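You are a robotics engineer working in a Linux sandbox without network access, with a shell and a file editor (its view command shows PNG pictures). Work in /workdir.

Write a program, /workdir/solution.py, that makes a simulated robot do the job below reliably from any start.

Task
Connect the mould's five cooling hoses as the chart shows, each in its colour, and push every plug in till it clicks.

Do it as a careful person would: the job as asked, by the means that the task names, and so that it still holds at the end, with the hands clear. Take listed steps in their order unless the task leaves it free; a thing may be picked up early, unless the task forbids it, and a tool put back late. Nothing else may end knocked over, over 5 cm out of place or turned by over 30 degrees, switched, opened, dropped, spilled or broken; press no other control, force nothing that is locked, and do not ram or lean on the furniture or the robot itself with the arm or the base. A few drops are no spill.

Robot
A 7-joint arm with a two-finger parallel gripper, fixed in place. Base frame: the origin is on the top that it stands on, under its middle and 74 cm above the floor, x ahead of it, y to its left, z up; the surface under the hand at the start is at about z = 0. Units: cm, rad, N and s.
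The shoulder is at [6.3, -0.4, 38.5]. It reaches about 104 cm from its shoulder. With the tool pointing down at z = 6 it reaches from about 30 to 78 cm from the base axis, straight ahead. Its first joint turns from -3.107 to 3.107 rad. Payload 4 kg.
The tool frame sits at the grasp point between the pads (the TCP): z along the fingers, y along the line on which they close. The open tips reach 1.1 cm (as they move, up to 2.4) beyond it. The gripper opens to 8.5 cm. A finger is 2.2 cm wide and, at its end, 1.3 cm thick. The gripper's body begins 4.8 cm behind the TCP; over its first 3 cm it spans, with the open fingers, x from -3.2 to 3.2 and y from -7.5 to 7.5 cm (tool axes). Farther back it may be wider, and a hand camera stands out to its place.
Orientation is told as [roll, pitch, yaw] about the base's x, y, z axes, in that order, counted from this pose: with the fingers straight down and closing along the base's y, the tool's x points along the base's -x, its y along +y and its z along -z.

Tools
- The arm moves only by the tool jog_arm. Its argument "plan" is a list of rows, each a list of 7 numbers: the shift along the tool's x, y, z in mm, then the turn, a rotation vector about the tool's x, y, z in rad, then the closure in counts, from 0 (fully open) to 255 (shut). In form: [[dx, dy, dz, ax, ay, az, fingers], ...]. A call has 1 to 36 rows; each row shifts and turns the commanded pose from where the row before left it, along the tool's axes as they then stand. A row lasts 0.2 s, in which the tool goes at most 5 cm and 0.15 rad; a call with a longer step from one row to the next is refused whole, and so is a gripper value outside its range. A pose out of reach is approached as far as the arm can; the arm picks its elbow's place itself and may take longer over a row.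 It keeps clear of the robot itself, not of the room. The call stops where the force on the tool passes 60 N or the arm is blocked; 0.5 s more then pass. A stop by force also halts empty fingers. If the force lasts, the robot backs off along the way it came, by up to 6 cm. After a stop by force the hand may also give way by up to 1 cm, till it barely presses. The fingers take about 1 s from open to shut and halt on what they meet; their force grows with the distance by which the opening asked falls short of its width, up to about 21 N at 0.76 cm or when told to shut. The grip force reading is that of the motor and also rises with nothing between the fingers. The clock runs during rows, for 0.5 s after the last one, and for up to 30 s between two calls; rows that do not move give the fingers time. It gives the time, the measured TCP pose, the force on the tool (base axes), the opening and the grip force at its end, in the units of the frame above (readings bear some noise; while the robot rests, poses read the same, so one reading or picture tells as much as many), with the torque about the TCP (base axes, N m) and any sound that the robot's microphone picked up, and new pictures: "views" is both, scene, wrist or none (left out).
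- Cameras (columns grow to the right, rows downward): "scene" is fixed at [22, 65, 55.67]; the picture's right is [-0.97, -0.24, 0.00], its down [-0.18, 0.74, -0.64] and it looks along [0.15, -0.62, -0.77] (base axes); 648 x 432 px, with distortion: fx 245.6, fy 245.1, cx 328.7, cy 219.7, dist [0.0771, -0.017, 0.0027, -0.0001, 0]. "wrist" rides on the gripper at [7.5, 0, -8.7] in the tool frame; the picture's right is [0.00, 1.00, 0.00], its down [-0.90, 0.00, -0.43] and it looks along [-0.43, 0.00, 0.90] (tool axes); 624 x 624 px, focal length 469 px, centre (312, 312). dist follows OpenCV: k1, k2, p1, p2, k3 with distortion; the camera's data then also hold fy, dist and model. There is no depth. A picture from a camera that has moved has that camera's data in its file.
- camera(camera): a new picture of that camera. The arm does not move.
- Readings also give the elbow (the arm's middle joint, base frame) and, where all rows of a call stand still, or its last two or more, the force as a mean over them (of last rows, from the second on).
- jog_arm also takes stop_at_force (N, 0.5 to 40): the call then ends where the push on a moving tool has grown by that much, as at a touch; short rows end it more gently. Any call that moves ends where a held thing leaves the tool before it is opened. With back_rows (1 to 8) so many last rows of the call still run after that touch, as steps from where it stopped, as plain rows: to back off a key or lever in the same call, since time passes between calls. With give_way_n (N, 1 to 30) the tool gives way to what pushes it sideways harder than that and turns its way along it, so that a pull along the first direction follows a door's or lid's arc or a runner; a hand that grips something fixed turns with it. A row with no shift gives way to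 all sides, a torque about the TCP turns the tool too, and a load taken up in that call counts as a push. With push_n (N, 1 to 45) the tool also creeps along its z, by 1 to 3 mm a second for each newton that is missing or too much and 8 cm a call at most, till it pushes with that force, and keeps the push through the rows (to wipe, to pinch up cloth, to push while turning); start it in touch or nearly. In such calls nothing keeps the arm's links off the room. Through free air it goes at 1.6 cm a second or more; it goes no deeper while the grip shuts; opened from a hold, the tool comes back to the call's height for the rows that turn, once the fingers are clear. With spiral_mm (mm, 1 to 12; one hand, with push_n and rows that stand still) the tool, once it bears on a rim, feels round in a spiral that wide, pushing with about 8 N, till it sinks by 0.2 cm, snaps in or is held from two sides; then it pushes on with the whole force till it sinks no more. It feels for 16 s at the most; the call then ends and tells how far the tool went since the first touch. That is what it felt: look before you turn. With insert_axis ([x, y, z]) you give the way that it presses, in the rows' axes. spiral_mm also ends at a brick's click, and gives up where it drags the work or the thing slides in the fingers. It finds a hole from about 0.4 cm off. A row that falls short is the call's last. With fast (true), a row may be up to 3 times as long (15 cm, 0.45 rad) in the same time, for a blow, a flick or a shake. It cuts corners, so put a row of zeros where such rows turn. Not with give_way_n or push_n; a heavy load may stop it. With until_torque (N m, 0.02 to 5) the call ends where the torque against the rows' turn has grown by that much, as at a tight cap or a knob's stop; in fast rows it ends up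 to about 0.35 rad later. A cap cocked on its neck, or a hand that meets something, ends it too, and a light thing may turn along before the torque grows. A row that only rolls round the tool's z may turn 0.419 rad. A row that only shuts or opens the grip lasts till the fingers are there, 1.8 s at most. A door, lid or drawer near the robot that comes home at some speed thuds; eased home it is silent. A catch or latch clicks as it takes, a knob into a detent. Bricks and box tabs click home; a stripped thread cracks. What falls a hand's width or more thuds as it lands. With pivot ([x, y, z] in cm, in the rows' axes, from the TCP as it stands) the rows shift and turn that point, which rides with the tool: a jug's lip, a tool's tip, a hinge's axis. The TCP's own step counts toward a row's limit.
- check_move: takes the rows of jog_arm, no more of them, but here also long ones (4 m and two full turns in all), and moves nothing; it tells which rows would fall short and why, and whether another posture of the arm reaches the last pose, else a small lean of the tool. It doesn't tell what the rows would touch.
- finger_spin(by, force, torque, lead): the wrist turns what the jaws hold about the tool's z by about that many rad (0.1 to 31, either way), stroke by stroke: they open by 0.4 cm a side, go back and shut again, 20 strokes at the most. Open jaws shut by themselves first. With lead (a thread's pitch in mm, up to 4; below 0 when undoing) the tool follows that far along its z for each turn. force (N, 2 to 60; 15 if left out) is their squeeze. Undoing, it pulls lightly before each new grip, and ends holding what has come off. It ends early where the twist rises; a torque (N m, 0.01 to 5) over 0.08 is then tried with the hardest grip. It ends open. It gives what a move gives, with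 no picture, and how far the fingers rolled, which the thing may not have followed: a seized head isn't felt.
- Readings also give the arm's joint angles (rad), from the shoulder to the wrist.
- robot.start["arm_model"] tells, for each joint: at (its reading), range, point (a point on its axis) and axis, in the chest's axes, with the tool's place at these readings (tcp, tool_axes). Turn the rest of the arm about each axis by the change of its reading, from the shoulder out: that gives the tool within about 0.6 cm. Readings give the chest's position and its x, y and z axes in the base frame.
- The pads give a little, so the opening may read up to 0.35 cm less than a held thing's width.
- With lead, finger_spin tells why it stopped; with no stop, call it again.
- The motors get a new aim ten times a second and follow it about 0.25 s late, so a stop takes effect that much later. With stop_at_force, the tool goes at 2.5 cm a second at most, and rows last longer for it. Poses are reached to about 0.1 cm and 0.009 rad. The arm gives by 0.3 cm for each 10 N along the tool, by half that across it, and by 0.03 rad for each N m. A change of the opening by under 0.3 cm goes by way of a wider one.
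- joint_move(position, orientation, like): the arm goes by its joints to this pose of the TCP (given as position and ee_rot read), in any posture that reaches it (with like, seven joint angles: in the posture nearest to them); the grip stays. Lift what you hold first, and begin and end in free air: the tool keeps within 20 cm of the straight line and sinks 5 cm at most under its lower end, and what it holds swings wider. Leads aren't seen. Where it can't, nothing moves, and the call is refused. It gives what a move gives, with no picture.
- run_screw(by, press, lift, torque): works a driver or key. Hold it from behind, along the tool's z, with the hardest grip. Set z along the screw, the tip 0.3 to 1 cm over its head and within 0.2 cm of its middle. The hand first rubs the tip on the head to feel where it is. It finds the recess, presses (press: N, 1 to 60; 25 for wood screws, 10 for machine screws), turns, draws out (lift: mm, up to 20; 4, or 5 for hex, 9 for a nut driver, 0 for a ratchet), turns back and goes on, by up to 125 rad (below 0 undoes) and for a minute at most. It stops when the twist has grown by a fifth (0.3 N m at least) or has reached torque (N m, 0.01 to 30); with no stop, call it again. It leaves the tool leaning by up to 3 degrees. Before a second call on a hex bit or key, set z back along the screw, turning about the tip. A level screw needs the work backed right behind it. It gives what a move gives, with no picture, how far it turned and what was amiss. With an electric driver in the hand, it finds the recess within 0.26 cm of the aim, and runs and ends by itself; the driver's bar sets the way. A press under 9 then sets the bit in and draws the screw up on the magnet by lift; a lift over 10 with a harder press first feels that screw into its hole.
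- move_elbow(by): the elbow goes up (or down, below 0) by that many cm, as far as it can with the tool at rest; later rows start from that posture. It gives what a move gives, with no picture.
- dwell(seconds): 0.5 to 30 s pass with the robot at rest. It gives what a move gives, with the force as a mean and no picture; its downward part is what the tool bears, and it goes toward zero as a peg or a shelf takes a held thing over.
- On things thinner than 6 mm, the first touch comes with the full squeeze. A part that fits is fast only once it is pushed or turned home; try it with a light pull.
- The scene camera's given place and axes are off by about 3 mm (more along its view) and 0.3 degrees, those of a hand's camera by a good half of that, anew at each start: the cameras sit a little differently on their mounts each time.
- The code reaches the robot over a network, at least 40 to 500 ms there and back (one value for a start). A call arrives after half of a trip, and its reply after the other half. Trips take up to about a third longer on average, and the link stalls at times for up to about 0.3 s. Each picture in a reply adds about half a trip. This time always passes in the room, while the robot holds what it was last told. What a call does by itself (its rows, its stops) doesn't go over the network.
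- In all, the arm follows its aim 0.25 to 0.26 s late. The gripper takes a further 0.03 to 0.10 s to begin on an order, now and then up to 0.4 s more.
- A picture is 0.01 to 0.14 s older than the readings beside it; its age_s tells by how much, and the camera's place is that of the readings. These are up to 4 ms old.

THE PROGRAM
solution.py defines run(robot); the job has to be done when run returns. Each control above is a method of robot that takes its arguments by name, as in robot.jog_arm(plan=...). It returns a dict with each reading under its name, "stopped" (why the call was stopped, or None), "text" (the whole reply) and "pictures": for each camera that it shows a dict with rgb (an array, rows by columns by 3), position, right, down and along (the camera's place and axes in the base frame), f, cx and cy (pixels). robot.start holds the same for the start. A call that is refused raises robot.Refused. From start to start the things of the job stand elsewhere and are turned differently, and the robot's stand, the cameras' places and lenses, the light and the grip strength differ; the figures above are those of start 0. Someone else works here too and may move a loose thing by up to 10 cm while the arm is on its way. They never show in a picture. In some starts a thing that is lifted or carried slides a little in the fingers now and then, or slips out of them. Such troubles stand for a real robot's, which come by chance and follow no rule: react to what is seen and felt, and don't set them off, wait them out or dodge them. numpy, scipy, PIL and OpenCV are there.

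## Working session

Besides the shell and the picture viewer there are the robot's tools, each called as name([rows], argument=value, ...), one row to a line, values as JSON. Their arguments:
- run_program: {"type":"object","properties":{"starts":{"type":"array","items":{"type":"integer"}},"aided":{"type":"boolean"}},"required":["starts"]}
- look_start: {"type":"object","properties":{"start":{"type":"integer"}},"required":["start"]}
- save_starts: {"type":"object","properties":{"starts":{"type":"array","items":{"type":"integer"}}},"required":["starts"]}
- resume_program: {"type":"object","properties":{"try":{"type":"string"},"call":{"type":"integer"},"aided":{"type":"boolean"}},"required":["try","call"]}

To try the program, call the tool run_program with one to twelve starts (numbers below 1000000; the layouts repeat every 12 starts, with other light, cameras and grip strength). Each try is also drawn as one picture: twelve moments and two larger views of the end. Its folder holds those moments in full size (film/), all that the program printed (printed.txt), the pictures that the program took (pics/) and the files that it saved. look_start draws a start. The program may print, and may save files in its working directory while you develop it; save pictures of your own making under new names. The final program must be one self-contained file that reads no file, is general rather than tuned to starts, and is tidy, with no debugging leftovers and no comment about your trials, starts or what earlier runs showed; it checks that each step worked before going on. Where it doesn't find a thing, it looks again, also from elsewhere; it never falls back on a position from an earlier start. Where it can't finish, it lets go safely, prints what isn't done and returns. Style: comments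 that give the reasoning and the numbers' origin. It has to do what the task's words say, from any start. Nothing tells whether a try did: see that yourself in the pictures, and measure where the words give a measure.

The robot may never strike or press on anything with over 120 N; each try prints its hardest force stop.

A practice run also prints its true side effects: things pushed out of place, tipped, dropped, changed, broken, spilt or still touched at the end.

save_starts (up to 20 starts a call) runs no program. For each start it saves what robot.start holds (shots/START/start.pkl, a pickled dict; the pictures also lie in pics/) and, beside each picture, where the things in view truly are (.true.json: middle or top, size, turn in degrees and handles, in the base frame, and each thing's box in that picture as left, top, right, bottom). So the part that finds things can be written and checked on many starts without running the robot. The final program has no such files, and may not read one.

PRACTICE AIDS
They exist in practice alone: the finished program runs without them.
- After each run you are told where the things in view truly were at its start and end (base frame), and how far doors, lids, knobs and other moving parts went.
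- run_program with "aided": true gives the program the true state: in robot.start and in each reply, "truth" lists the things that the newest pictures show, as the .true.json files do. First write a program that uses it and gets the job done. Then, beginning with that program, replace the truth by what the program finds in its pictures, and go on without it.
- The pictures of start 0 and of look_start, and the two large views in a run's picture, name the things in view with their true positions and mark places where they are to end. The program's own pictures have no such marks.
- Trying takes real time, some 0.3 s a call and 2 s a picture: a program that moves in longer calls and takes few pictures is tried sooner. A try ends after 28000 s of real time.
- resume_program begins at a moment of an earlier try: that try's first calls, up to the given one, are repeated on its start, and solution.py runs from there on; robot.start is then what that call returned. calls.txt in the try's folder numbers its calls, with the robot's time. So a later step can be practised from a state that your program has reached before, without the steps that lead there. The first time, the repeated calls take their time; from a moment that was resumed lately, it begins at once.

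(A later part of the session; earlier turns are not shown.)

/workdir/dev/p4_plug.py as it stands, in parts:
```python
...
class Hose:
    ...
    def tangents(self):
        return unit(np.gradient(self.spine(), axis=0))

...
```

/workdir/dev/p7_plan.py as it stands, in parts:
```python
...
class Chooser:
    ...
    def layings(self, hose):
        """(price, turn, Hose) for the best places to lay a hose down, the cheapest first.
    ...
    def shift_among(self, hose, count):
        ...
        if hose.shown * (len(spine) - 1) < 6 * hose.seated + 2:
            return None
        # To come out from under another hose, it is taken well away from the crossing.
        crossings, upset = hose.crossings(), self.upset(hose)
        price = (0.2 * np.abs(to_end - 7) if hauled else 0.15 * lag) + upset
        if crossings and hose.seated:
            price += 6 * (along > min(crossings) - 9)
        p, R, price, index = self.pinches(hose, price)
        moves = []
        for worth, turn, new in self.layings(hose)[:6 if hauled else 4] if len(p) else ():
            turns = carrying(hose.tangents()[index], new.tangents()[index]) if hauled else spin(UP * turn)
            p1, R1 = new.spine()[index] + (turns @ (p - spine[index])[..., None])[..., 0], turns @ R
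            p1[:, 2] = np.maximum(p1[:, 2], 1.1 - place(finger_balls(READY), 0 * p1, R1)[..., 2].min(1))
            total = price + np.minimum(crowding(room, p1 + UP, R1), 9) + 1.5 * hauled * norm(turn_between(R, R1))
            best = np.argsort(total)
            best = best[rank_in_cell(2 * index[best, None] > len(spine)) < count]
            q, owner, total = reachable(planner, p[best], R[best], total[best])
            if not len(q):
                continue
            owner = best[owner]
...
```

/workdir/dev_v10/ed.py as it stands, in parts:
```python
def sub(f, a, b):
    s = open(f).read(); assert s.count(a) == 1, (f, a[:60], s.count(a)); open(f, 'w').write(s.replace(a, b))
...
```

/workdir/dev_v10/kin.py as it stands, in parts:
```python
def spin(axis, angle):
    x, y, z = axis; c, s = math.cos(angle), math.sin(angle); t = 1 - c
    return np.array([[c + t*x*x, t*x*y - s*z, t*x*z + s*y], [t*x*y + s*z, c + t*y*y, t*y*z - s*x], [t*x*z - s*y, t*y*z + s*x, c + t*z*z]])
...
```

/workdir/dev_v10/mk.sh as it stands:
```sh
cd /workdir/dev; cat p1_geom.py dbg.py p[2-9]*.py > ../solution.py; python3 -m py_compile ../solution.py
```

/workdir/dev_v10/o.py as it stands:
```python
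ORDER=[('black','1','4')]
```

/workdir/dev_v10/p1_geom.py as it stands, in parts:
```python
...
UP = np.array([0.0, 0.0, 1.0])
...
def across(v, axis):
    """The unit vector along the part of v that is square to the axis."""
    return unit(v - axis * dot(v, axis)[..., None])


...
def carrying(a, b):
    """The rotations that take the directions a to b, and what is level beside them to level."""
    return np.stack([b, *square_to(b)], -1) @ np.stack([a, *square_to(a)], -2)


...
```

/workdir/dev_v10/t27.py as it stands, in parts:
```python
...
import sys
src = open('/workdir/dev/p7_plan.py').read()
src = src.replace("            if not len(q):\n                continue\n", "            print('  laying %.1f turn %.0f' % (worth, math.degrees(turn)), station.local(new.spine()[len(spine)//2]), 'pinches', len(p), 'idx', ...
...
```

```bash
cd /workdir; cat dev/p2_arm.py
```

```text
# ---------------------------------------------------------------- the arm

class Kinematics:
    """The arm's model from robot.start. All methods work on stacks of postures."""

    def __init__(self, start):
        model = start["arm_model"]
        chest, origin = np.array(start["chest axes"]).T, np.array(start["chest position"])
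        self.at = np.array(model["at"])
        self.low, self.high = np.array(model["range"]).T
        self.points = np.array(model["point"]) @ chest.T + origin
        self.axes = unit(np.array(model["axis"]) @ chest.T)
        self.cross = np.array([np.cross(np.eye(3), a) for a in self.axes])
        self.tcp = chest @ model["tcp"] + origin
        self.tool = Rotation.from_matrix(chest @ np.array(model["tool_axes"]).T).as_matrix()
        self.refused = []  # postures that the robot wouldn't go to

    def forward(self, q):
        """The TCP, the tool's axes, and each joint's point and axis."""
        R, shift = np.broadcast_to(np.eye(3), q.shape[:-1] + (3, 3)), 0.0
        points, axes = [], []
        for i, K in enumerate(self.cross):
            points.append(R @ self.points[i] + shift)
            axes.append(R @ self.axes[i])
            angle = (q[..., i] - self.at[i])[..., None, None]
            R = R @ (np.eye(3) + np.sin(angle) * K + (1 - np.cos(angle)) * (K @ K))
            shift = points[i] - R @ self.points[i]
        return R @ self.tcp + shift, R @ self.tool, np.stack(points, -2), np.stack(axes, -2)

    def solve(self, p, R, q, rounds, swivel=1.0):
        """Damped Newton steps from q to the poses; swivel = 0 holds the third joint."""
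        weight = np.array([1, 1, swivel, 1, 1, 1, 1])[:, None]
        for k in range(rounds + 1):
            p1, R1, points, axes = self.forward(q)
            # 30 cm, the hand's length, count as much as one radian. A pose is reached at
            # 0.004 of that, which is the 0.1 cm to which the arm itself gets there.
            miss = np.concatenate([(p - p1) / 30, turn_between(R1, R)], -1)
            if k == rounds:
                return q, norm(miss) < 0.004
            J = weight * np.concatenate([np.cross(axes, p1[:, None] - points) / 30, axes], -1)
            damping = (0.0003 + 0.03 * np.minimum(norm(miss), 1))[:, None, None] * np.eye(6)
            step = (J @ np.linalg.solve(np.swapaxes(J, 1, 2) @ J + damping, miss[..., None]))[..., 0]
            q = q + step * np.minimum(1, 0.7 / (norm(step) + 1e-9))[:, None]
            q[:, 3] = np.clip(q[:, 3], 0.1, 2.8)  # the elbow stays bent the same way

    def room_to_limits(self, q):
        return np.minimum(q - self.low, self.high - q).min(-1)

    def strain(self, q):
        """A price for postures near a joint's limit or with the elbow swung out."""
        return 6 * np.maximum(0, 0.35 - self.room_to_limits(q)) + 0.5 * np.abs(q[..., 2])

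    def slide(self, q, p, R):
        """The postures at three steps of the straight ways from q to the poses, and which
        of these ways stay in reach."""
        q = np.broadcast_to(q, (len(p), 7))
        p0, R0 = self.forward(q)[:2]
        turn, steps, good = turn_between(R0, R), [], True
        for t in (1 / 3, 2 / 3, 1.0):
            q, reached = self.solve(p0 + t * (p - p0), spin(t * turn) @ R0, q, 6)
            good = good & reached & (self.room_to_limits(q) > 0.08) & (q[:, 3] > 0.2)
            steps.append(q)
        return np.stack(steps, 1), good

    def postures(self, p, R):
        """Elbow-up postures for a stack of poses, and the pose that each one is for."""
        swivels = np.array([0.0, -0.6, 0.6])
        owner = np.repeat(np.arange(len(p)), len(swivels))
        p, R, swivel = p[owner], R[owner], np.tile(swivels, len(p))
        wrist = p - 31 * R[:, :, 2] - self.points[1]  # the wrist is 31 cm behind the TCP
        q = np.tile([0.0, 0.7, 0.0, 1.4, 0.0, 1.0, 0.0], (len(p), 1))  # hand down at mid reach
        q[:, 0], q[:, 2] = bearing(wrist) + 0.5 * swivel, swivel
        q[:, 6] = -bearing(np.einsum("nij,ni->nj", self.forward(q)[1], R[:, :, 0]))
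        q, reached = self.solve(p, R, q, 22, swivel=0.0)
        flipped = q * [1, 1, 1, 1, 1, -1, 1] + [0, 0, 0, 0, math.pi, 0, math.pi]
        q, owner, reached = wrap(np.r_[q, flipped]), np.r_[owner, owner], np.r_[reached, reached]
        good = reached & (self.room_to_limits(q) > 0.05) & (q[:, 3] > 0.25)
        return q[good], owner[good]


def tip_reach(opening):
    """How far the fingertips stand beyond the TCP. They swing on links, from 1.1 cm when
    open to 2.4 cm when shut."""
    return math.sqrt(5.75 ** 2 - (opening / 2 - 0.57) ** 2) - 3.32


def finger_balls(opening):
    """Balls (x, y, z, radius in tool axes) that fill the two fingers, 2.2 cm wide and 1.3 cm
    thick, and their links, which span 15 cm when open."""
    y, z = opening / 2, tip_reach(opening)
    one = [(x, y + 0.6, z - back, 0.6) for x in (-0.55, 0.55) for back in (0.55, 1.5, 2.5)]
    one += [(0, y + 1.2, z - 3.6, 1.35), (0, y + 2.0, z - 5.0, 1.35), (0, y + 0.8, z - 5.2, 1.9),
            (0, y / 2 + 4.1, z / 2 - 6.1, 1.2), (0, 5.7, -7.1, 1.2), (0, y / 2 + 1.0, -5.5, 2.1)]
    one = np.array(one)
    return np.r_[one, one * [1, -1, 1, 1]]


# The rest of the hand: palm, body, plug box, camera and its arm, wrist module, wrist.
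HAND_BALLS = np.array([
    (0, -1.8, -8.5, 3.0), (0, 1.8, -8.5, 3.0), (0, 0, -11.5, 4.0), (-4.4, 0, -9.6, 2.1),
    (-4.4, 0, -12, 2.1), (8.1, 0, -9.9, 2.1), (5.3, 0, -11.3, 1.3), (5.3, -3, -14.7, 2.2),
    (5.3, 0, -14.7, 2.2), (5.3, 3, -14.7, 2.2), (0, 0, -15.5, 4.3), (0, 0, -20, 4.5),
    (0, 0, -25, 5.0), (0, 0, -31, 6.0)])


class Room:
    """What the arm must keep off: upright rounded boxes, the bench, and the hoses."""

    def __init__(self, boxes=(), hoses=()):
        self.boxes = list(boxes)
        self.hoses = (cKDTree(hoses[:, :3]), hoses[:, 3]) if len(hoses) else None

    def add(self, centre, half, yaw=0.0, radius=0.0):
        self.boxes.append((np.float32(centre), np.float32(half), np.float32(spin(UP * yaw)), radius))

    def distance(self, points):
        """From points to the nearest box, the bench left aside."""
        flat = np.ascontiguousarray(points.reshape(-1, 3).T, np.float32)
        nearest = np.full(flat.shape[1], np.inf, np.float32)
        for centre, half, axes, radius in self.boxes:
            out = np.abs(axes.T @ (flat - centre[:, None])) - half[:, None]
            outside = np.sqrt(np.square(np.maximum(out, 0)).sum(0))
            nearest = np.minimum(nearest, outside + np.minimum(out.max(0), 0) - radius)
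        return nearest.reshape(points.shape[:-1])

    def clearance(self, centres, radii):
        """The gap from each ball to the nearest hard thing."""
        return np.minimum(self.distance(centres), centres[..., 2]) - radii

    def hose_gap(self, centres, radii):
        """The gap from each ball to the nearest hose or loose plug; 3 cm is far enough."""
        if self.hoses is None:
            return np.full(centres.shape[:-1], 3.0)
        tree, thickness = self.hoses
        far, index = tree.query(centres, distance_upper_bound=10.0)
        return np.minimum(far - np.r_[thickness, 0][index] - radii, 3.0)


def robot_room():
    """The parts of the robot that stand still, as the cameras show them."""
    room = Room()
    room.add((0, 4, 5), (12.5, 18, 5.5))  # its plate
    room.add((6, 0, 24), (0, 0, 15), radius=5.5)  # the arm's foot and shoulder
    room.add((-5, 17.5, 70), (0, 0, 60), radius=4.0)  # the pole on the plate
    room.add((-5, 17.5, 100), (0, 0, 35), radius=9.5)  # high up, the robot keeps this far from it
    return room


def place(balls, p, R):
    """The centres of balls that ride on the tool, at a stack of poses."""
    return p[..., None, :] + balls[:, :3] @ np.swapaxes(R, -1, -2)


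Pose = namedtuple("Pose", "p R q")  # the TCP, the tool's axes and the joint angles
Route = namedtuple("Route", "price path index")  # index tells to which of the goals it leads
# The point that a held hose leads to, how far from there it lets the hand go, and how much
# it is drawn that way rather than hanging down.
Tether = namedtuple("Tether", "point reach draw")
WAYS_OUT = np.r_[[UP], [heading(turn) * math.cos(rise) + UP * math.sin(rise)
                        for rise in (0.15, 0.7, 1.15) for turn in np.radians(np.arange(0, 360, 30))]]


class Planner:
    """Finds clear ways through a room for the hand at an opening, and for a plug in it.

    front is the direction in which there is room for detours."""

    def __init__(self, kin, room, front, opening, held=None, tether=None):
        self.kin, self.room, self.held, self.tether = kin, room, held, tether
        self.hand = self.balls = np.r_[finger_balls(opening), HAND_BALLS]
        if held:
            self.balls = np.r_[self.hand, np.c_[held.at(np.array([0.5, 2.5, 4.7])), [0.8] * 3]]
        # A path may bow out by so much along the bench, to the front and upwards.
        self.bows = np.array([(0, 0, 0), (0, 0, 8), (0, 0, 18), (0, 0, 30), (0, 12, 4), (12, 8, 10),
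                              (-12, 8, 10)]) @ np.array([np.cross(front, UP), front, UP])

    def gaps(self, q):
        """For postures, the least gap to hard things and the least gap to hoses."""
        p, R, joints, _ = self.kin.forward(q)
        shoulder, elbow, wrist = (joints[..., i, None, :] for i in (1, 3, 5))
        upper = shoulder + (elbow - shoulder) * np.array([[0.5], [0.75], [1.0]])
        fore = elbow + (wrist - elbow) * np.array([[0.25], [0.5], [0.75]])
        centres = np.concatenate([place(self.balls, p, R), upper, fore], -2)
        radii = np.r_[self.balls[:, 3], 5.5, 5.5, 7.0, 6.0, 6.0, 6.0]  # the links, with 1 cm to spare
        soft = self.room.hose_gap(centres[..., :len(self.hand), :], self.hand[:, 3])
        return self.room.clearance(centres, radii).min(-1), soft.min(-1)

    def way_out(self, q, length, liked):
        """The clearest straight shift near the liked direction and the posture at its end, or None."""
        p, R = self.kin.forward(q)[:2]
        steps, good = self.kin.slide(q, p + length * WAYS_OUT, R)
        hard, soft = self.gaps(steps)
        good &= hard.min(1) > min(0.5, self.gaps(q)[0] - 0.2)
        # To pass near a hose matters little, but a hand that runs into one tugs at its plugs.
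        room = np.minimum(hard, 2) + 0.4 * np.minimum(soft, 1.5) + 1.5 * np.minimum(soft, 0)
        merit = room.sum(1) + 4 * WAYS_OUT @ unit(liked)
        best = np.where(good, merit, -np.inf).argmax()
        return (length * WAYS_OUT[best], steps[best, -1]) if good[best] else None

    def bands(self, starts, goals, bows, knots=13):
        """Smooth joint paths on which the TCP bows out of the straight line by a vector."""
        t, starts = np.linspace(0, 1, knots)[:, None], np.broadcast_to(starts, goals.shape)
        q = starts[:, None] + (goals - starts)[:, None] * t
        p0, p1 = self.kin.forward(starts)[0][:, None], self.kin.forward(goals)[0][:, None]
        way = p0 + (p1 - p0) * (t * t * (3 - 2 * t)) + bows[:, None] * np.sin(math.pi * t) ** 0.8
        for k in range(10):
            if k < 7:
                q[:, 1:-1] = (q[:, :-2] + 2 * q[:, 1:-1] + q[:, 2:]) / 4
            p, _, points, axes = self.kin.forward(q[:, 1:-1])
            J = np.cross(axes, p[..., None, :] - points)
            miss = (way[:, 1:-1] - p)[..., None]
            step = (J @ np.linalg.solve(np.swapaxes(J, -1, -2) @ J + 30 * np.eye(3), miss))[..., 0]
            q[:, 1:-1] = np.clip(q[:, 1:-1] + step, self.kin.low + 0.08, self.kin.high - 0.08)
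        between = (q[:, :-1] + q[:, 1:]) / 2
        return np.insert(q, np.arange(1, knots), between, axis=1)

    def path_prices(self, paths):
        """Joint travel plus a price for brushing hoses; infinite near anything hard."""
        hard, soft = self.gaps(paths)
        # 2.5 cm to spare is wanted and half of it needed, but the ends may lie closer to something.
        slope = 0.4 * np.arange(paths.shape[1])
        short = np.minimum(2.5, np.minimum(hard[:, :1] + slope, hard[:, -1:] + slope[::-1])) - hard
        clear = (short < 1.25) & (hard > np.minimum(0.4, hard[:, :1] - 0.1))
        for posture in self.kin.refused:
            clear[:, 2:] &= norm(paths[:, 2:] - posture) > 0.3
        price = 0.6 * norm(np.diff(paths, axis=1)).sum(1) + 0.5 * np.maximum(0, short).sum(1)
        price += 0.35 * np.maximum(0, 1.5 - soft[:, 1:-1]).sum(1)
        if self.tether:
            p, R = self.kin.forward(paths)[:2]
            away = self.tether.point - p
            price += 0.4 * np.maximum(0, norm(away) - self.tether.reach).sum(1)
            if self.held:
                price += 0.02 * np.maximum(0, p[..., 2] - 24).sum(1)  # that would lift the tail
                # The hose's bearing round the plug: at half a turn it would wind round the hand.
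                pull = np.einsum("...ij,...i->...j", R, self.tether.draw * unit(away * [1, 1, 0]) - 0.7 * UP)
                wound = np.unwrap(np.arctan2(pull[..., 1], pull @ across(UP, self.held.axis)), axis=1)
                price += 0.3 * np.maximum(0, np.abs(wound) - 2.3).sum(1)
        return np.where(clear.all(1), price, np.inf)

    def direct(self, start, goals):
        """Paths to the goals with each of the bows, and the goal that each one is for."""
        index = np.repeat(np.arange(len(goals)), len(self.bows))
        return self.bands(start, goals[index], np.resize(self.bows, (len(index), 3))), index

    def roundabout(self, start, goals):
        """Paths by way of postures with the wrist 75 cm up and 55 cm out, where it can turn freely."""
        index = np.repeat(np.arange(len(goals)), 5)
        raised = np.tile([0, 0.65, 0, 0.8], (len(index), 1))
        raised[:, 0] = np.clip(goals[index, 0] + np.resize([-1, -0.5, 0, 0.5, 1], len(index)), -3, 3)
        starts = np.tile(start, (len(index), 1))
        corners = [starts, np.c_[raised, starts[:, 4:]], np.c_[raised, goals[index, 4:]], goals[index]]
        legs = [np.linspace(a, b, 15, axis=1)[:, 1:] for a, b in zip(corners, corners[1:])]
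        return np.concatenate([starts[:, None], *legs], 1), index

    def plan(self, start, goals, prices):
        """The cheapest clear Route to one of the goal postures, or None."""
        least, best = 0.6 * norm(goals - start) + prices, None
        order = np.argsort(least)[:24]
        for kind in (self.direct,) if self.tether else (self.direct, self.roundabout):
            for first in range(0, len(order), 4):
                some = order[first:first + 4]
                if best and best.price < least[some[0]] + (2 if kind == self.direct else 6):
                    break
                paths, index = kind(start, goals[some])
                total = self.path_prices(paths) + prices[some[index]]
                if total.min() < (best.price if best else np.inf):
                    best = Route(total.min(), paths[total.argmin()], some[index[total.argmin()]])
        return best

    def route(self, start, p, R, prices=0.0, near=None):
        """The Route to the handiest of a stack of poses, or None; near is a posture to keep close to."""
        if near is None:
            goals, owner = self.kin.postures(p, R)
        else:
            steps, good = self.kin.slide(near, p, R)
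            goals, owner = steps[good, -1], np.flatnonzero(good)
        if not len(goals):
            return None
        hard, soft = self.gaps(goals)
        price = (prices + np.zeros(len(p)))[owner] + self.kin.strain(goals) + np.maximum(0, 2 - soft)
        clear = (hard > 1.5) & (soft > 1.5) if near is None else hard > 0.5
        route = self.plan(start, goals[clear], price[clear])
        return route and route._replace(index=owner[clear][route.index])


class Arm:
    """Moves the robot and keeps its latest readings."""

    def __init__(self, robot):
        self.robot = robot
        self.kin = Kinematics(robot.start)
        self.closure = 0
        self.read(robot.start)

    def read(self, reply):
        self.p = np.array(reply["position"], float)
        self.R = Rotation.from_euler("xyz", reply["ee_rot"]).as_matrix() @ FINGERS_DOWN
        self.q = np.array(reply["joint angles"], float)
        self.opening = reply["opening"]
        self.heard = str(reply.get("heard", ""))
        self.stopped = reply["stopped"]
        log_reply(self, reply)

    # Short straight moves, by jog_arm.

    def rows_to(self, p, R, step):
        """Equal rows to a pose. Of a call's 36 rows, some are left for standing still, and a turn
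        of 0.1 rad keeps within the 0.15 that a row may have."""
        turn = self.R.T @ turn_between(self.R, R)
        count = min(30, max(1, math.ceil(max(norm(p - self.p) / step, norm(turn) / 0.1))))
        return [[*(10 * (self.R @ spin(turn * i / count)).T @ (p - self.p) / count),
                 *(turn / count), self.closure] for i in range(count)]

    def jog(self, rows, **options):
        self.read(self.robot.jog_arm(plan=[[float(v) for v in row] for row in rows], **options))

    def still(self, count):
        return [[0, 0, 0, 0, 0, 0, self.closure]] * count

    def line(self, p, R=None, step=2.0, rest=0, **options):
        """Straight to a pose, step cm a row, then stand still for some rows."""
        self.jog(self.rows_to(p, self.R if R is None else R, step) + self.still(rest), **options)

    def nudge(self, shift, **options):
        """Make up for what a move fell short by."""
        self.line(self.p + shift, rest=1, **options)

    def draw(self, p, R=None):
        """Move a held hose by feel. It weighs under 1 N, so 15 N mean that it is caught."""
        self.line(p, R, step=1.0, stop_at_force=15)
        if self.stopped:
            raise (Caught("the hose is caught") if "force" in self.stopped else self.halt())

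    def halt(self):
        """The exception for a call that was stopped."""
        return Stuck(f"the arm stopped: {self.stopped.split(';')[0]}")

    def fingers(self, opening):
        """Open or shut to a width; the 255 counts span 8.55 cm."""
        self.closure = int(round(np.clip(255 * (1 - opening / 8.55), 0, 255)))
        self.jog(self.still(1))

    # Long moves, planned in joint space and run by joint_move.

    def go(self, q):
        p, R = self.kin.forward(q)[:2]
        angles = Rotation.from_matrix(R @ FINGERS_DOWN).as_euler("xyz")
        self.read(self.robot.joint_move(position=p.tolist(), orientation=angles.tolist(), like=q.tolist()))

    def follow(self, path, by_feel=False):
        """Run a path in as few joint moves as keep within 1.5 cm of it.

        by_feel draws the hand along in short legs; the joint moves then only set the elbow."""
        marks = np.array([(0, 0, 2), (8, 0, -10), (0, 0, -31)], float)  # fingertips, camera, wrist
        p, R = self.kin.forward(path)[:2]
        planned = place(marks, p, R)
        here = 0
        longest = reach = 3 if by_feel else len(path)
        while here < len(path) - 1:
            for there in range(min(len(path) - 1, here + reach), here, -1):
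                straight = np.linspace(path[here], path[there], 2 * (there - here) + 1)
                swept = place(marks, *self.kin.forward(straight)[:2])
                if norm(swept[:, None] - planned[here:there + 1]).max(-1).min(0).max() < 1.5:
                    break
            if by_feel:
                self.draw(p[there], R[there])
            try:
                self.go(path[there])
            except self.robot.Refused:
                log('joint_move refused', here, there, path[there])
                if there == here + 1:
                    self.kin.refused.append(path[there])
                    raise NoWay("the arm refused a move") from None
                reach = (there - here) // 2
                continue
            if self.stopped:
                trouble = self.halt()
                with contextlib.suppress(self.robot.Refused):
                    self.go(path[here])  # back the way it came, off whatever it met
                raise trouble
            here, reach = there, longest

    def travel(self, find, by_feel=False):
        """Follow the Route that find gives for the present posture; another, if one is refused."""
        for _ in range(4):
            route = find(self.q)
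            if route is None:
                break
            try:
                self.follow(route.path, by_feel)
                return route
            except NoWay:
                continue
        raise NoWay("there is no clear way for the arm")
```

```bash
cd /workdir; ls runs/049_start133 | head -80; grep -n -A14 "^SHIFT red" runs/049_start133/log.txt | cut -c1-220 | head -60; grep -n "  shift" runs/049_start133/log.txt | cut -c1-220; cat dev/mont.py; cat dev/dbg.py
```

```text
calls.txt
close01.pkl
close03.pkl
close05.pkl
close07.pkl
close09.pkl
close11.pkl
close13.pkl
close15.pkl
close17.pkl
close19.pkl
film
film.png
held02.pkl
held04.pkl
held06.pkl
held08.pkl
held10.pkl
held12.pkl
held14.pkl
held16.pkl
held18.pkl
held20.pkl
log.txt
pics
printed.txt
scene01.jpg
scene02.jpg
scene03.jpg
scene04.jpg
scene05.jpg
scene06.jpg
scene07.jpg
scene08.jpg
scene09.jpg
scene10.jpg
scene11.jpg
scene12.jpg
scene13.jpg
scene14.jpg
scene15.jpg
scene16.jpg
scene17.jpg
scene18.jpg
scene19.jpg
scene20.jpg
scene21.jpg
scene22.jpg
solution.py
survey01.jpg
survey01.pkl
survey02.jpg
survey02.pkl
survey03.jpg
survey03.pkl
survey04.jpg
survey04.pkl
survey05.jpg
survey05.pkl
survey06.jpg
survey06.pkl
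survey07.jpg
survey07.pkl
survey08.jpg
survey08.pkl
survey09.jpg
survey09.pkl
survey10.jpg
survey10.pkl
survey11.jpg
survey11.pkl
survey12.jpg
survey12.pkl
survey13.jpg
survey13.pkl
56:SHIFT red
57-  at grip [0.03 0.   0.04] None
58-  opening 0.65
59-  scene 5 t 356
60-  scene 6 t 359
61-  leave [-21.37  11.09   9.6 ] [-23.72  19.8   29.64] False
62-survey 4 4 views t 422 cpu 69
63-    red 0.41 5 D top 30
64-    red 0.23 [-32  11   1] 0.76 [22 21  1] 0.73 top 1
65-    blue 0.28 [-28  17   1] 0.74 [18 26  1] 0.63 top 1
66-    blue 0.28 [-21  25   1] 0.73 [25 19  1] 0.75 top 1 under red@14 under blue@1
67-    black 0.25 [ 8 11  1] 0.75 [-23   8   1] 0.61 top 1
68-  prove blue 0 B least -0.7 risk -0.8 total -0.7
69-CONNECT blue 0 B price -0.7 risk -0.8 lean 45
70-  close score 0.87 moved [0.01 0.   0.12] [-0.02  0.01  0.02] 
53:  shift blue price 1.8 5.1 up 4.0 = 6.3 turn 7 rise 34 [-20.59  18.09   2.72] -> [-34.55  17.     3.15] haul 4 [30.7  0.  38.7] extra 0.2 tilt 0.35
54:  shift red price 1.5 1.2 up 0.0 = 2.6 turn 11 rise 5 [-33.46  12.     2.73] -> [-22.85  14.     3.18] haul 31 [33.9 -0.  37.9] extra 0.8 tilt 0.70
55:  shift red price 1.8 1.3 up 0.0 = 2.5 turn 10 rise 5 [-34.87  11.69   2.73] -> [-24.35  11.     3.19] haul 32 [35.4 -0.  43.4] extra 0.3 tilt 0.70
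194:  shift black price 0.4 1.2 up 0.0 = 0.7 turn 6 rise 5 [-15.18   9.06   2.49] -> [-18.68  17.31   2.95]
import sys,cv2,numpy as np
out=sys.argv[1]; cols=int(sys.argv[2]); size=int(sys.argv[3]); ims=[]
for f in sys.argv[4:]:
    im=cv2.imread(f); h,w=im.shape[:2]; im=cv2.resize(im,(size,int(size*h/w)),interpolation=cv2.INTER_AREA)
    cv2.putText(im,f.split('/')[-1][:14],(4,16),0,0.5,(0,255,255),1); ims.append(im)
H=max(i.shape[0] for i in ims); ims=[np.pad(i,((0,H-i.shape[0]),(0,0),(0,0))) for i in ims]
while len(ims)%cols: ims.append(np.zeros_like(ims[0]))
cv2.imwrite(out,np.vstack([np.hstack(ims[i:i+cols]) for i in range(0,len(ims),cols)]))

import pickle, time, sys
np.set_printoptions(precision=2, suppress=True, linewidth=200)
LOG = open('log.txt', 'a') if __name__ != 'offline' else sys.stdout
DEBUG = {'n': 0, 'truth': []}
def log(*a):
    print(*a, file=LOG, flush=True)
def log_reply(arm, reply):
    DEBUG['calls'] = DEBUG.get('calls', 0) + 1
    if arm.heard and 'snap' not in arm.heard: log('HEARD', arm.heard, 'at', reply['time'])
    if arm.stopped and 'force on the tool changed' not in arm.stopped: log('STOPPED', arm.stopped, 'at', reply['time'])
    DEBUG['t'] = reply['time']
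def log_scene(job):
    if __name__ == 'offline': return
    DEBUG['s'] = DEBUG.get('s', 0) + 1
    cv2.imwrite('scene%02d.jpg' % DEBUG['s'], job.arm.robot.camera(camera='scene')['pictures']['scene']['rgb'][..., ::-1]); log('  scene', DEBUG['s'], 't %.0f' % DEBUG['t'])
def _true(job):
    r = job.arm.robot.camera(camera='wrist') if 'truth' in job.arm.robot.start else {}
    T = r.get('truth', []); out = []
    C = [np.array(x['centre']) for x in T if x['name'] == 'hose plug']
    E = [np.array(e) for t in T if t['name'].endswith(' hose') for e in t['corners']]
    for c in C:
        e = min(E, key=lambda e: abs(norm(c - e) - 2.5)) if E else c
        out.append((c, unit(c - e)))
    return out
def log_plug(job, what, seen, before, views):
    T = _true(job); R = job.arm.R; s = ''
    DEBUG['k'] = DEBUG.get('k', 0) + 1
    if __name__ != 'offline': pickle.dump(dict(T=T, p=job.arm.p, R=R, before=before.__dict__, seen=seen.__dict__, eyes=[np.r_[v.given[0], v.given[1].ravel()] for v in views], ages=[v.age for v in views], error=job.station.mount.error, opening=job.arm.opening, blocks=job.station.blocks.boxes), open('%s%02d.pkl' % (what, DEBUG['k']), 'wb'))
    if T:
        c, d = min(T, key=lambda t: norm(t[0] - seen.at(2.7))); s = f'true err {R.T @ (seen.at(2.7) - c)} axis {R.T @ (seen.axis - d)}'
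    log(' ', what, 'score %.2f' % seen.score, 'moved', R.T @ (seen.at(2.7) - before.at(2.7)), R.T @ (seen.axis - before.axis), s)
def log_hoses(st, views):
    DEBUG['n'] += 1
    log('survey', DEBUG['n'], len(views), 'views', 't %.0f' % DEBUG['t'], 'cpu %.0f' % time.process_time())
    for h in st.hoses:
        log('   ', h.colour, '%.2f' % h.price + ('' if h.shown == 1 else ' shown %.2f' % h.shown), *[p.socket or f'{np.round(st.local(p.at(2.7))).astype(int)} {p.score:.2f}' for p in h.plugs], 'top %.0f' % h.line[:, 2].max(), *['under %s@%.0f' % (o.colour, st.local(p)[0]) for o, p in h.under])
    ims = []
    for v in views[:12]:
        im = (np.clip(v.rgb, 0, 1) * 255).astype(np.uint8).copy()
        for i, h in enumerate(st.hoses):
            col = [(0, 255, 0), (255, 255, 0), (255, 0, 255), (0, 255, 255), (255, 255, 255)][i % 5]
            cv2.polylines(im, [np.int32(v.project(h.line) * 8)], False, col, 1, cv2.LINE_AA, 3)
            for p in h.plugs: cv2.arrowedLine(im, *[tuple(map(int, x)) for x in v.project(p.at(np.array([0, 5.4])))], col, 1, cv2.LINE_AA, tipLength=.3)
        ims.append(cv2.resize(im, (480, 480), interpolation=cv2.INTER_AREA))
    while len(ims) % 4: ims.append(0 * ims[0])
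    if __name__ != 'offline' and ims:
        cv2.imwrite('survey%02d.jpg' % DEBUG['n'], np.vstack([np.hstack(ims[i:i + 4]) for i in range(0, len(ims), 4)])[..., ::-1])
        pickle.dump(dict(hoses=[(h.line, [p.__dict__ for p in h.plugs], h.price, h.shown) for h in st.hoses], eyes=[np.r_[v.given[0], v.given[1].ravel()] for v in views], ages=[v.age for v in views], error=st.mount.error, sockets=st.sockets, q=st.arm.q, home=st.home, edge=st.edge, blocks=st.blocks.boxes, frame=(st.origin, st.axes, st.yaw)), open('survey%02d.pkl' % DEBUG['n'], 'wb'))
```

```bash
cd /workdir; d=runs/049_start133; python3 dev/mont.py /tmp/m.jpg 2 900 $d/scene04.jpg $d/scene05.jpg $d/scene06.jpg $d/scene07.jpg; python3 - <<'E'
import cv2
a=cv2.imread('/workdir/runs/049_start133/survey03.jpg');b=cv2.imread('/workdir/runs/049_start133/survey04.jpg')
import numpy as np
cv2.imwrite('/tmp/m2.jpg',np.vstack([a[:480],b[:480]]))
E
```

```text
(no output)
```

View /tmp/m.jpg

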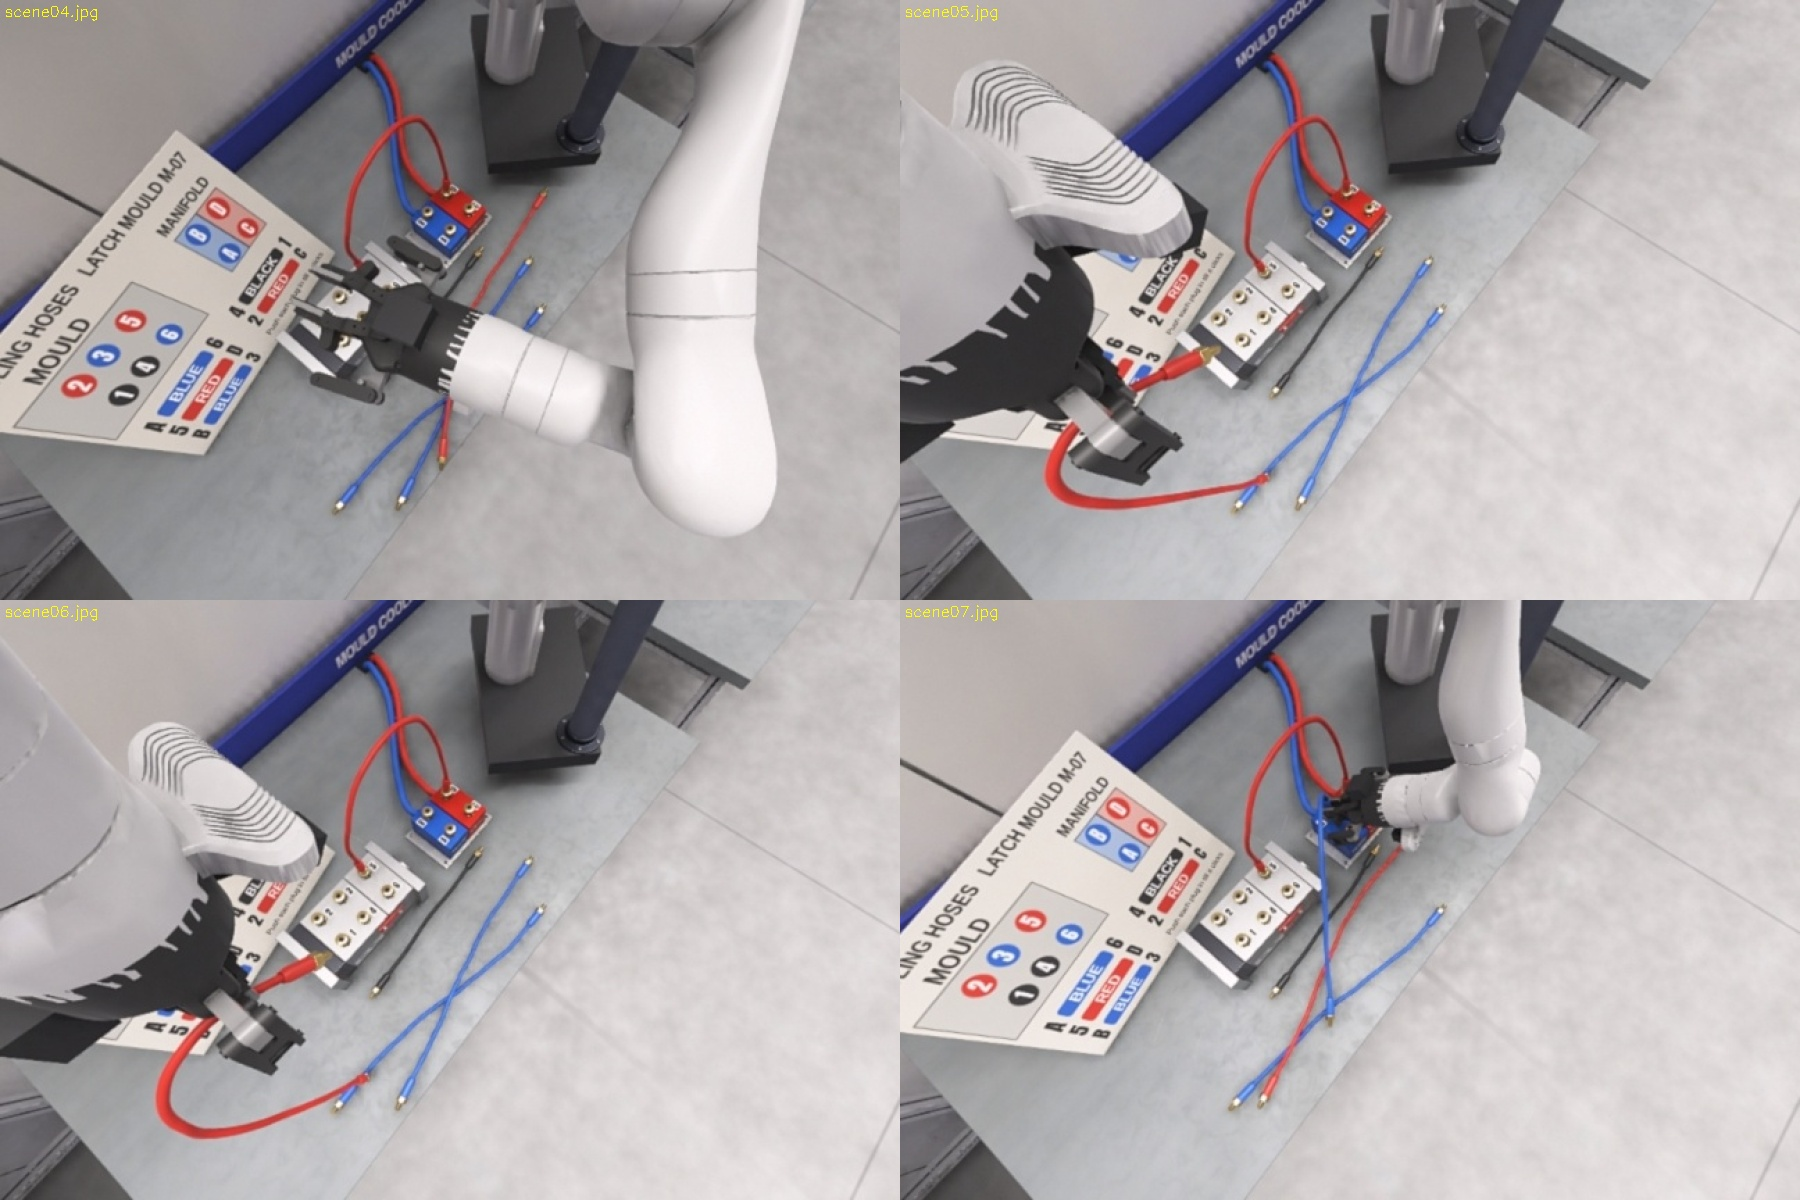

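View /tmp/m2.jpg

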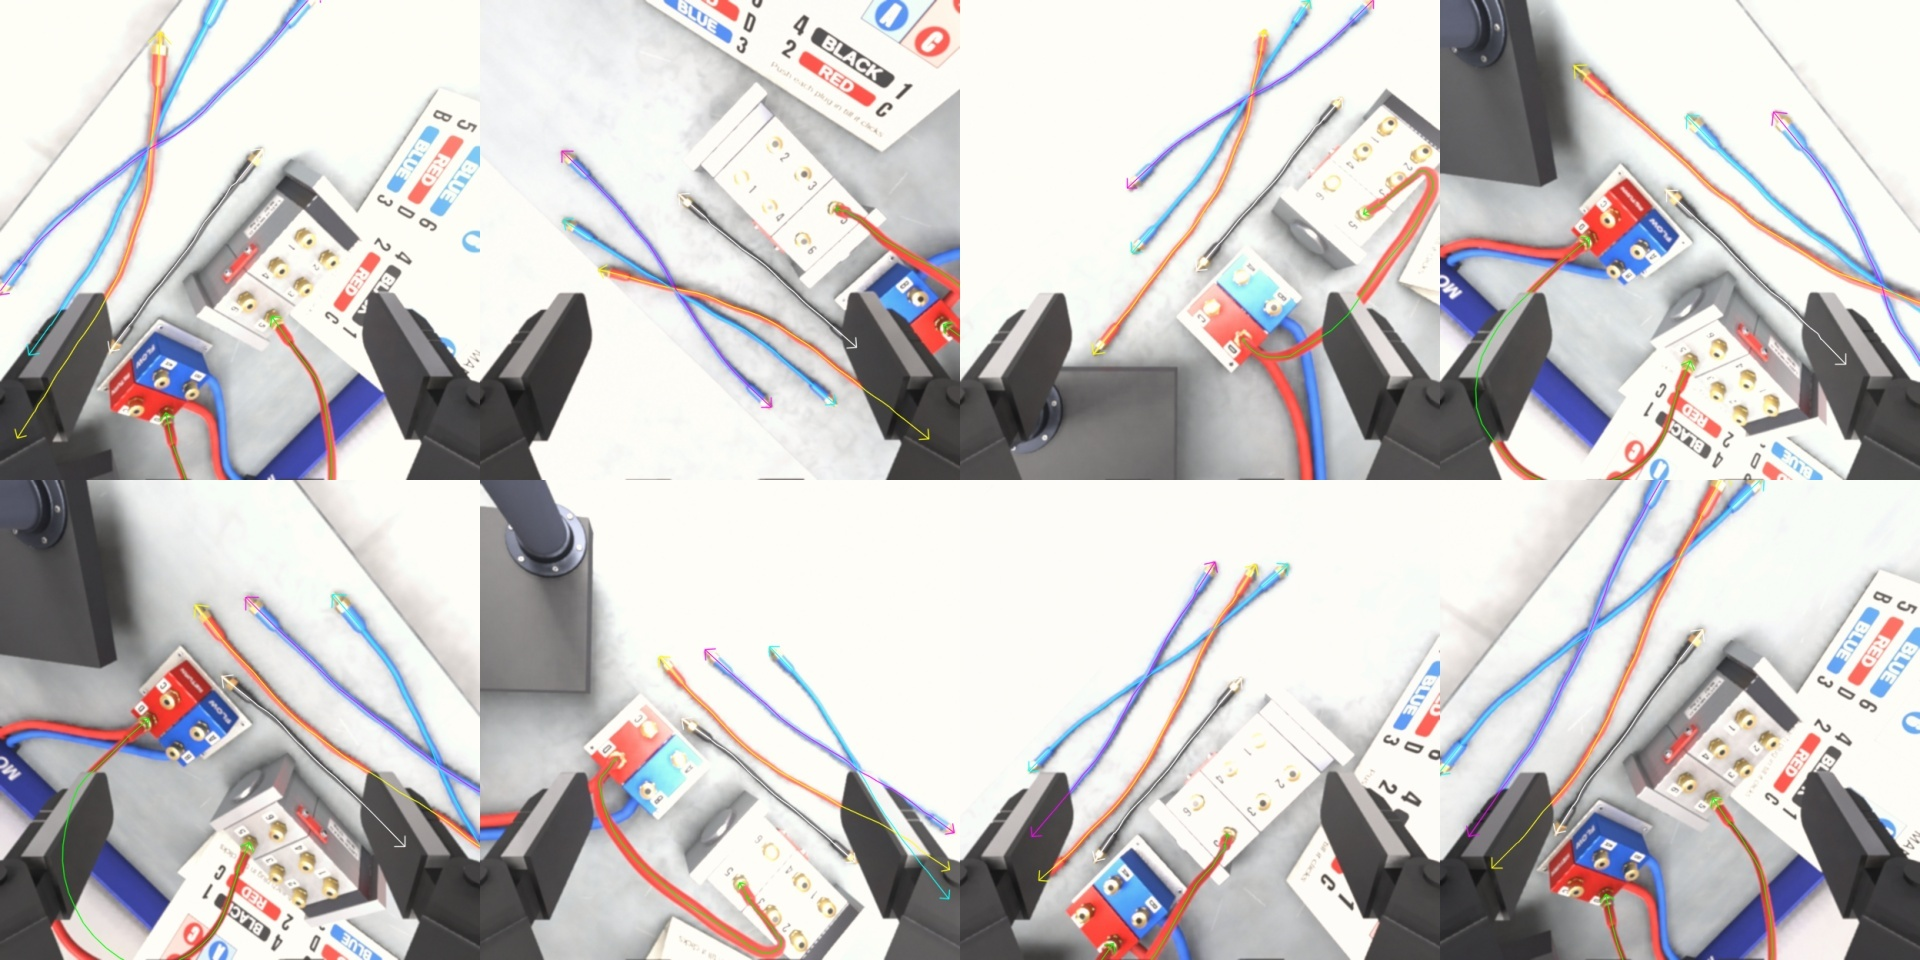

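```bash
cd /workdir; cp -r dev dev_v11; cat > /tmp/e.py <<'E'
from ed import *
sub('p7_plan.py', '''        moves = []
        for worth, turn, new in self.layings(hose)[:6 if hauled else 4] if len(p) else ():
            turns = carrying(hose.tangents()[index], new.tangents()[index]) if hauled else spin(UP * turn)
''', '''        moves, pinched = [], across(hose.tangents()[index], R[:, :, 1])  # as it will run between the pads
        for worth, turn, new in self.layings(hose)[:6 if hauled else 4] if len(p) else ():
            turns = carrying(pinched, new.tangents()[index]) if hauled else spin(UP * turn)
''')
E
(cd dev; PYTHONPATH=. python3 /tmp/e.py); cat /tmp/n.py; cat /tmp/o.py; cat dev/fake.py; sh dev/mk.sh; OMP_NUM_THREADS=1 python3 /tmp/w.py 47 49 2>&1 | grep black
```

```text
exec(open('/workdir/dev/fake.py').read())
import sys
V = '-v' in sys.argv
nm = lambda st, h: ('k' if h.colour == 'black' else h.colour[0]) + '%.0f' % st.local(h.spine())[:, 1].mean() + '*' * h.seated
if not V: log = lambda *a: None
for a in [a for a in sys.argv[1:] if a != '-v']:
    run, n, k = map(int, a.split(',')); job = job_at(run, n, k); st = job.station; t = time.process_time()
    print('L%d' % (n % 12), k, ''.join(sorted(st.home)), ' '.join('%s/%s@%.0f' % (nm(st, o), nm(st, h), st.local(p)[0]) for h in st.hoses for o, p in h.under), end=' => ')
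    try: m = job.chooser.choose()
    except Stuck as e: print('STUCK', e); continue
    if isinstance(m, Connect): print('CONNECT', nm(st, m.hose), m.end, m.name, 'price %.1f risk %.1f' % (m.price, m.risk), end=' ')
    else: print('SHIFT', nm(st, m.hose), 'price %.1f rise %.0f' % (m.price, m.rise), st.local(m.hold.p).round(), st.local(m.drop.p).round(), end=' ')
    print('%.0fs' % (time.process_time() - t), flush=True)
# surveys at which a new hose is begun (even number home), first one of each
import glob, pickle, sys
for run in sys.argv[1:]:
  for d in sorted(glob.glob('/workdir/runs/%03d_start*' % int(run)), key=lambda d: int(d.split('start')[1]) % 12):
    n = int(d.split('start')[1]); seen = set()
    if n % 12 in (9, 10): continue
    for f in sorted(glob.glob(d + '/survey*.pkl')):
        h = len(pickle.load(open(f, 'rb'))['home'])
        if h in (0, 2, 4, 6) and h not in seen: seen.add(h); print('%s,%d,%d' % (run, n, int(f[-6:-4])), end=' ')
exec(open('/workdir/dev/off.py').read())
import traceback
class Fake:
    class Refused(Exception): pass
    def __init__(s, start, q):
        s.start = start; s.kin = Kinematics(start); s.q = np.array(q); s.op = 8.5; s.trail = []; s.n = 0
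    def reply(s, **k):
        p, R = s.kin.forward(s.q)[:2]; s.n += 1
        return {'position': p, 'ee_rot': Rotation.from_matrix(R @ FINGERS_DOWN).as_euler('xyz'), 'joint angles': s.q, 'opening': s.op, 'wrist_force': [0, 0, 0], 'stopped': None, 'time': 0, **k}
    def joint_move(s, position, orientation, like):
        R = Rotation.from_euler('xyz', orientation).as_matrix() @ FINGERS_DOWN
        q = s.kin.solve(np.array([position]), R[None], np.array([like]), 10)[0][0]
        s.trail += list(np.linspace(s.q, q, 8)); s.q = q; return s.reply()
    def dwell(s, seconds): return s.reply()
    def jog_arm(s, plan, **o):
        p, R = s.kin.forward(s.q)[:2]
        for r in plan:
            p = p + R @ np.array(r[:3]) / 10; R = R @ spin(r[3:6]); s.q = s.kin.solve(p[None], R[None], s.q[None], 6)[0][0]; s.trail.append(s.q)
        s.op = max(1.47, 8.55 * (1 - plan[-1][6] / 255)); return s.reply()
def run_dir(run, n): return '/workdir/runs/%03d_start%d' % (run, n)
def start_dict(n):
    return pickle.load(open(f'/workdir/shots/{n if os.path.exists(f"/workdir/shots/{n}") else n % 12}/start.pkl', 'rb'))
def job_at(run, n, k):
    d = pickle.load(open(run_dir(run, n) + '/survey%02d.pkl' % k, 'rb'))
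    rb = Fake(start_dict(n), d['q']); job = Job(rb); st = job.station; job.arm.read(rb.reply())
    S = d['sockets']; o, ax, yaw = d['frame']; m = np.mean([S[x] for x in 'ABCD'], 0); e = S['A'] - S['C'] + S['B'] - S['D']
    st.furnish(np.r_[o[:2], yaw], np.r_[m[:2], math.atan2(e[1], e[0])]); st.sockets = S; st.mount.error = d['error']
    st.hoses = [Hose(h[0], [Plug(**p) for p in h[1]], *h[2:]) for h in d['hoses']]
    name = None
    for l in open(run_dir(run, n) + '/log.txt'):
        if l.startswith('CONNECT'): name = l.split()[3]
        if l.startswith(('  push', '  poke')) and 'snap' in l: st.home.add(name)
        if l.startswith('survey %d ' % k): break
    st.home = d.get('home', st.home); st.edge = d.get('edge', 26.5); job.d = d
    st.pile(views_at(run, n, d, st.mount, st.blocks.boxes))
    return job
_pics = {}
def views_at(run, n, d, mount, blocks, opening=8.5, after=0):
    if (run, n) not in _pics:
        fs = sorted(glob.glob(run_dir(run, n) + '/pics/*wrist.json'), key=lambda f: int(os.path.basename(f).split('_')[0]))
        _pics[run, n] = fs, np.array([json.load(open(f))['position'] for f in fs]), np.array([json.load(open(f)).get('age_s', 0) for f in fs])
    fs, P, A = _pics[run, n]; out = []
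    for k, e in enumerate(d['eyes']):
        far = norm(P - e[:3]) + (np.abs(A - d['ages'][k]) if d.get('ages') and d['ages'][k] is not None else 0)
        i = far.argmin(); v = View(loadpic(fs[i]), mount, opening); v.hide_behind(blocks); v.file = fs[i]; out.append(v)
    return out
133 black same 0.0 i 5 askew 0.00 dir in pads [ 1. -0. -0.] pads y [ 0. -1.  0.] 
135 black same 0.0 i 1 askew 0.50 dir in pads [-1.    0.    0.02] pads y [-0. -1.  0.] free end dv +5.9
137 black same 0.0 i 2 askew -0.00 dir in pads [ 1.  0. -0.] pads y [ 0. -1.  0.] free end dv +0.0
140 black same 0.0 i 0 askew -0.50 dir in pads [ 1.  0. -0.] pads y [-0.  1.  0.] free end dv +6.7
147 black same 0.0 i 1 askew 0.50 dir in pads [-1.   -0.   -0.01] pads y [-0. -1.  0.] free end dv +5.6
149 black same 0.0 i 18 askew 0.00 dir in pads [ 1.  0. -0.] pads y [ 0. -1.  0.] free end dv -0.1
152 black same 0.0 i 0 askew -0.50 dir in pads [1. 0. 0.] pads y [-0.  1.  0.] 
```

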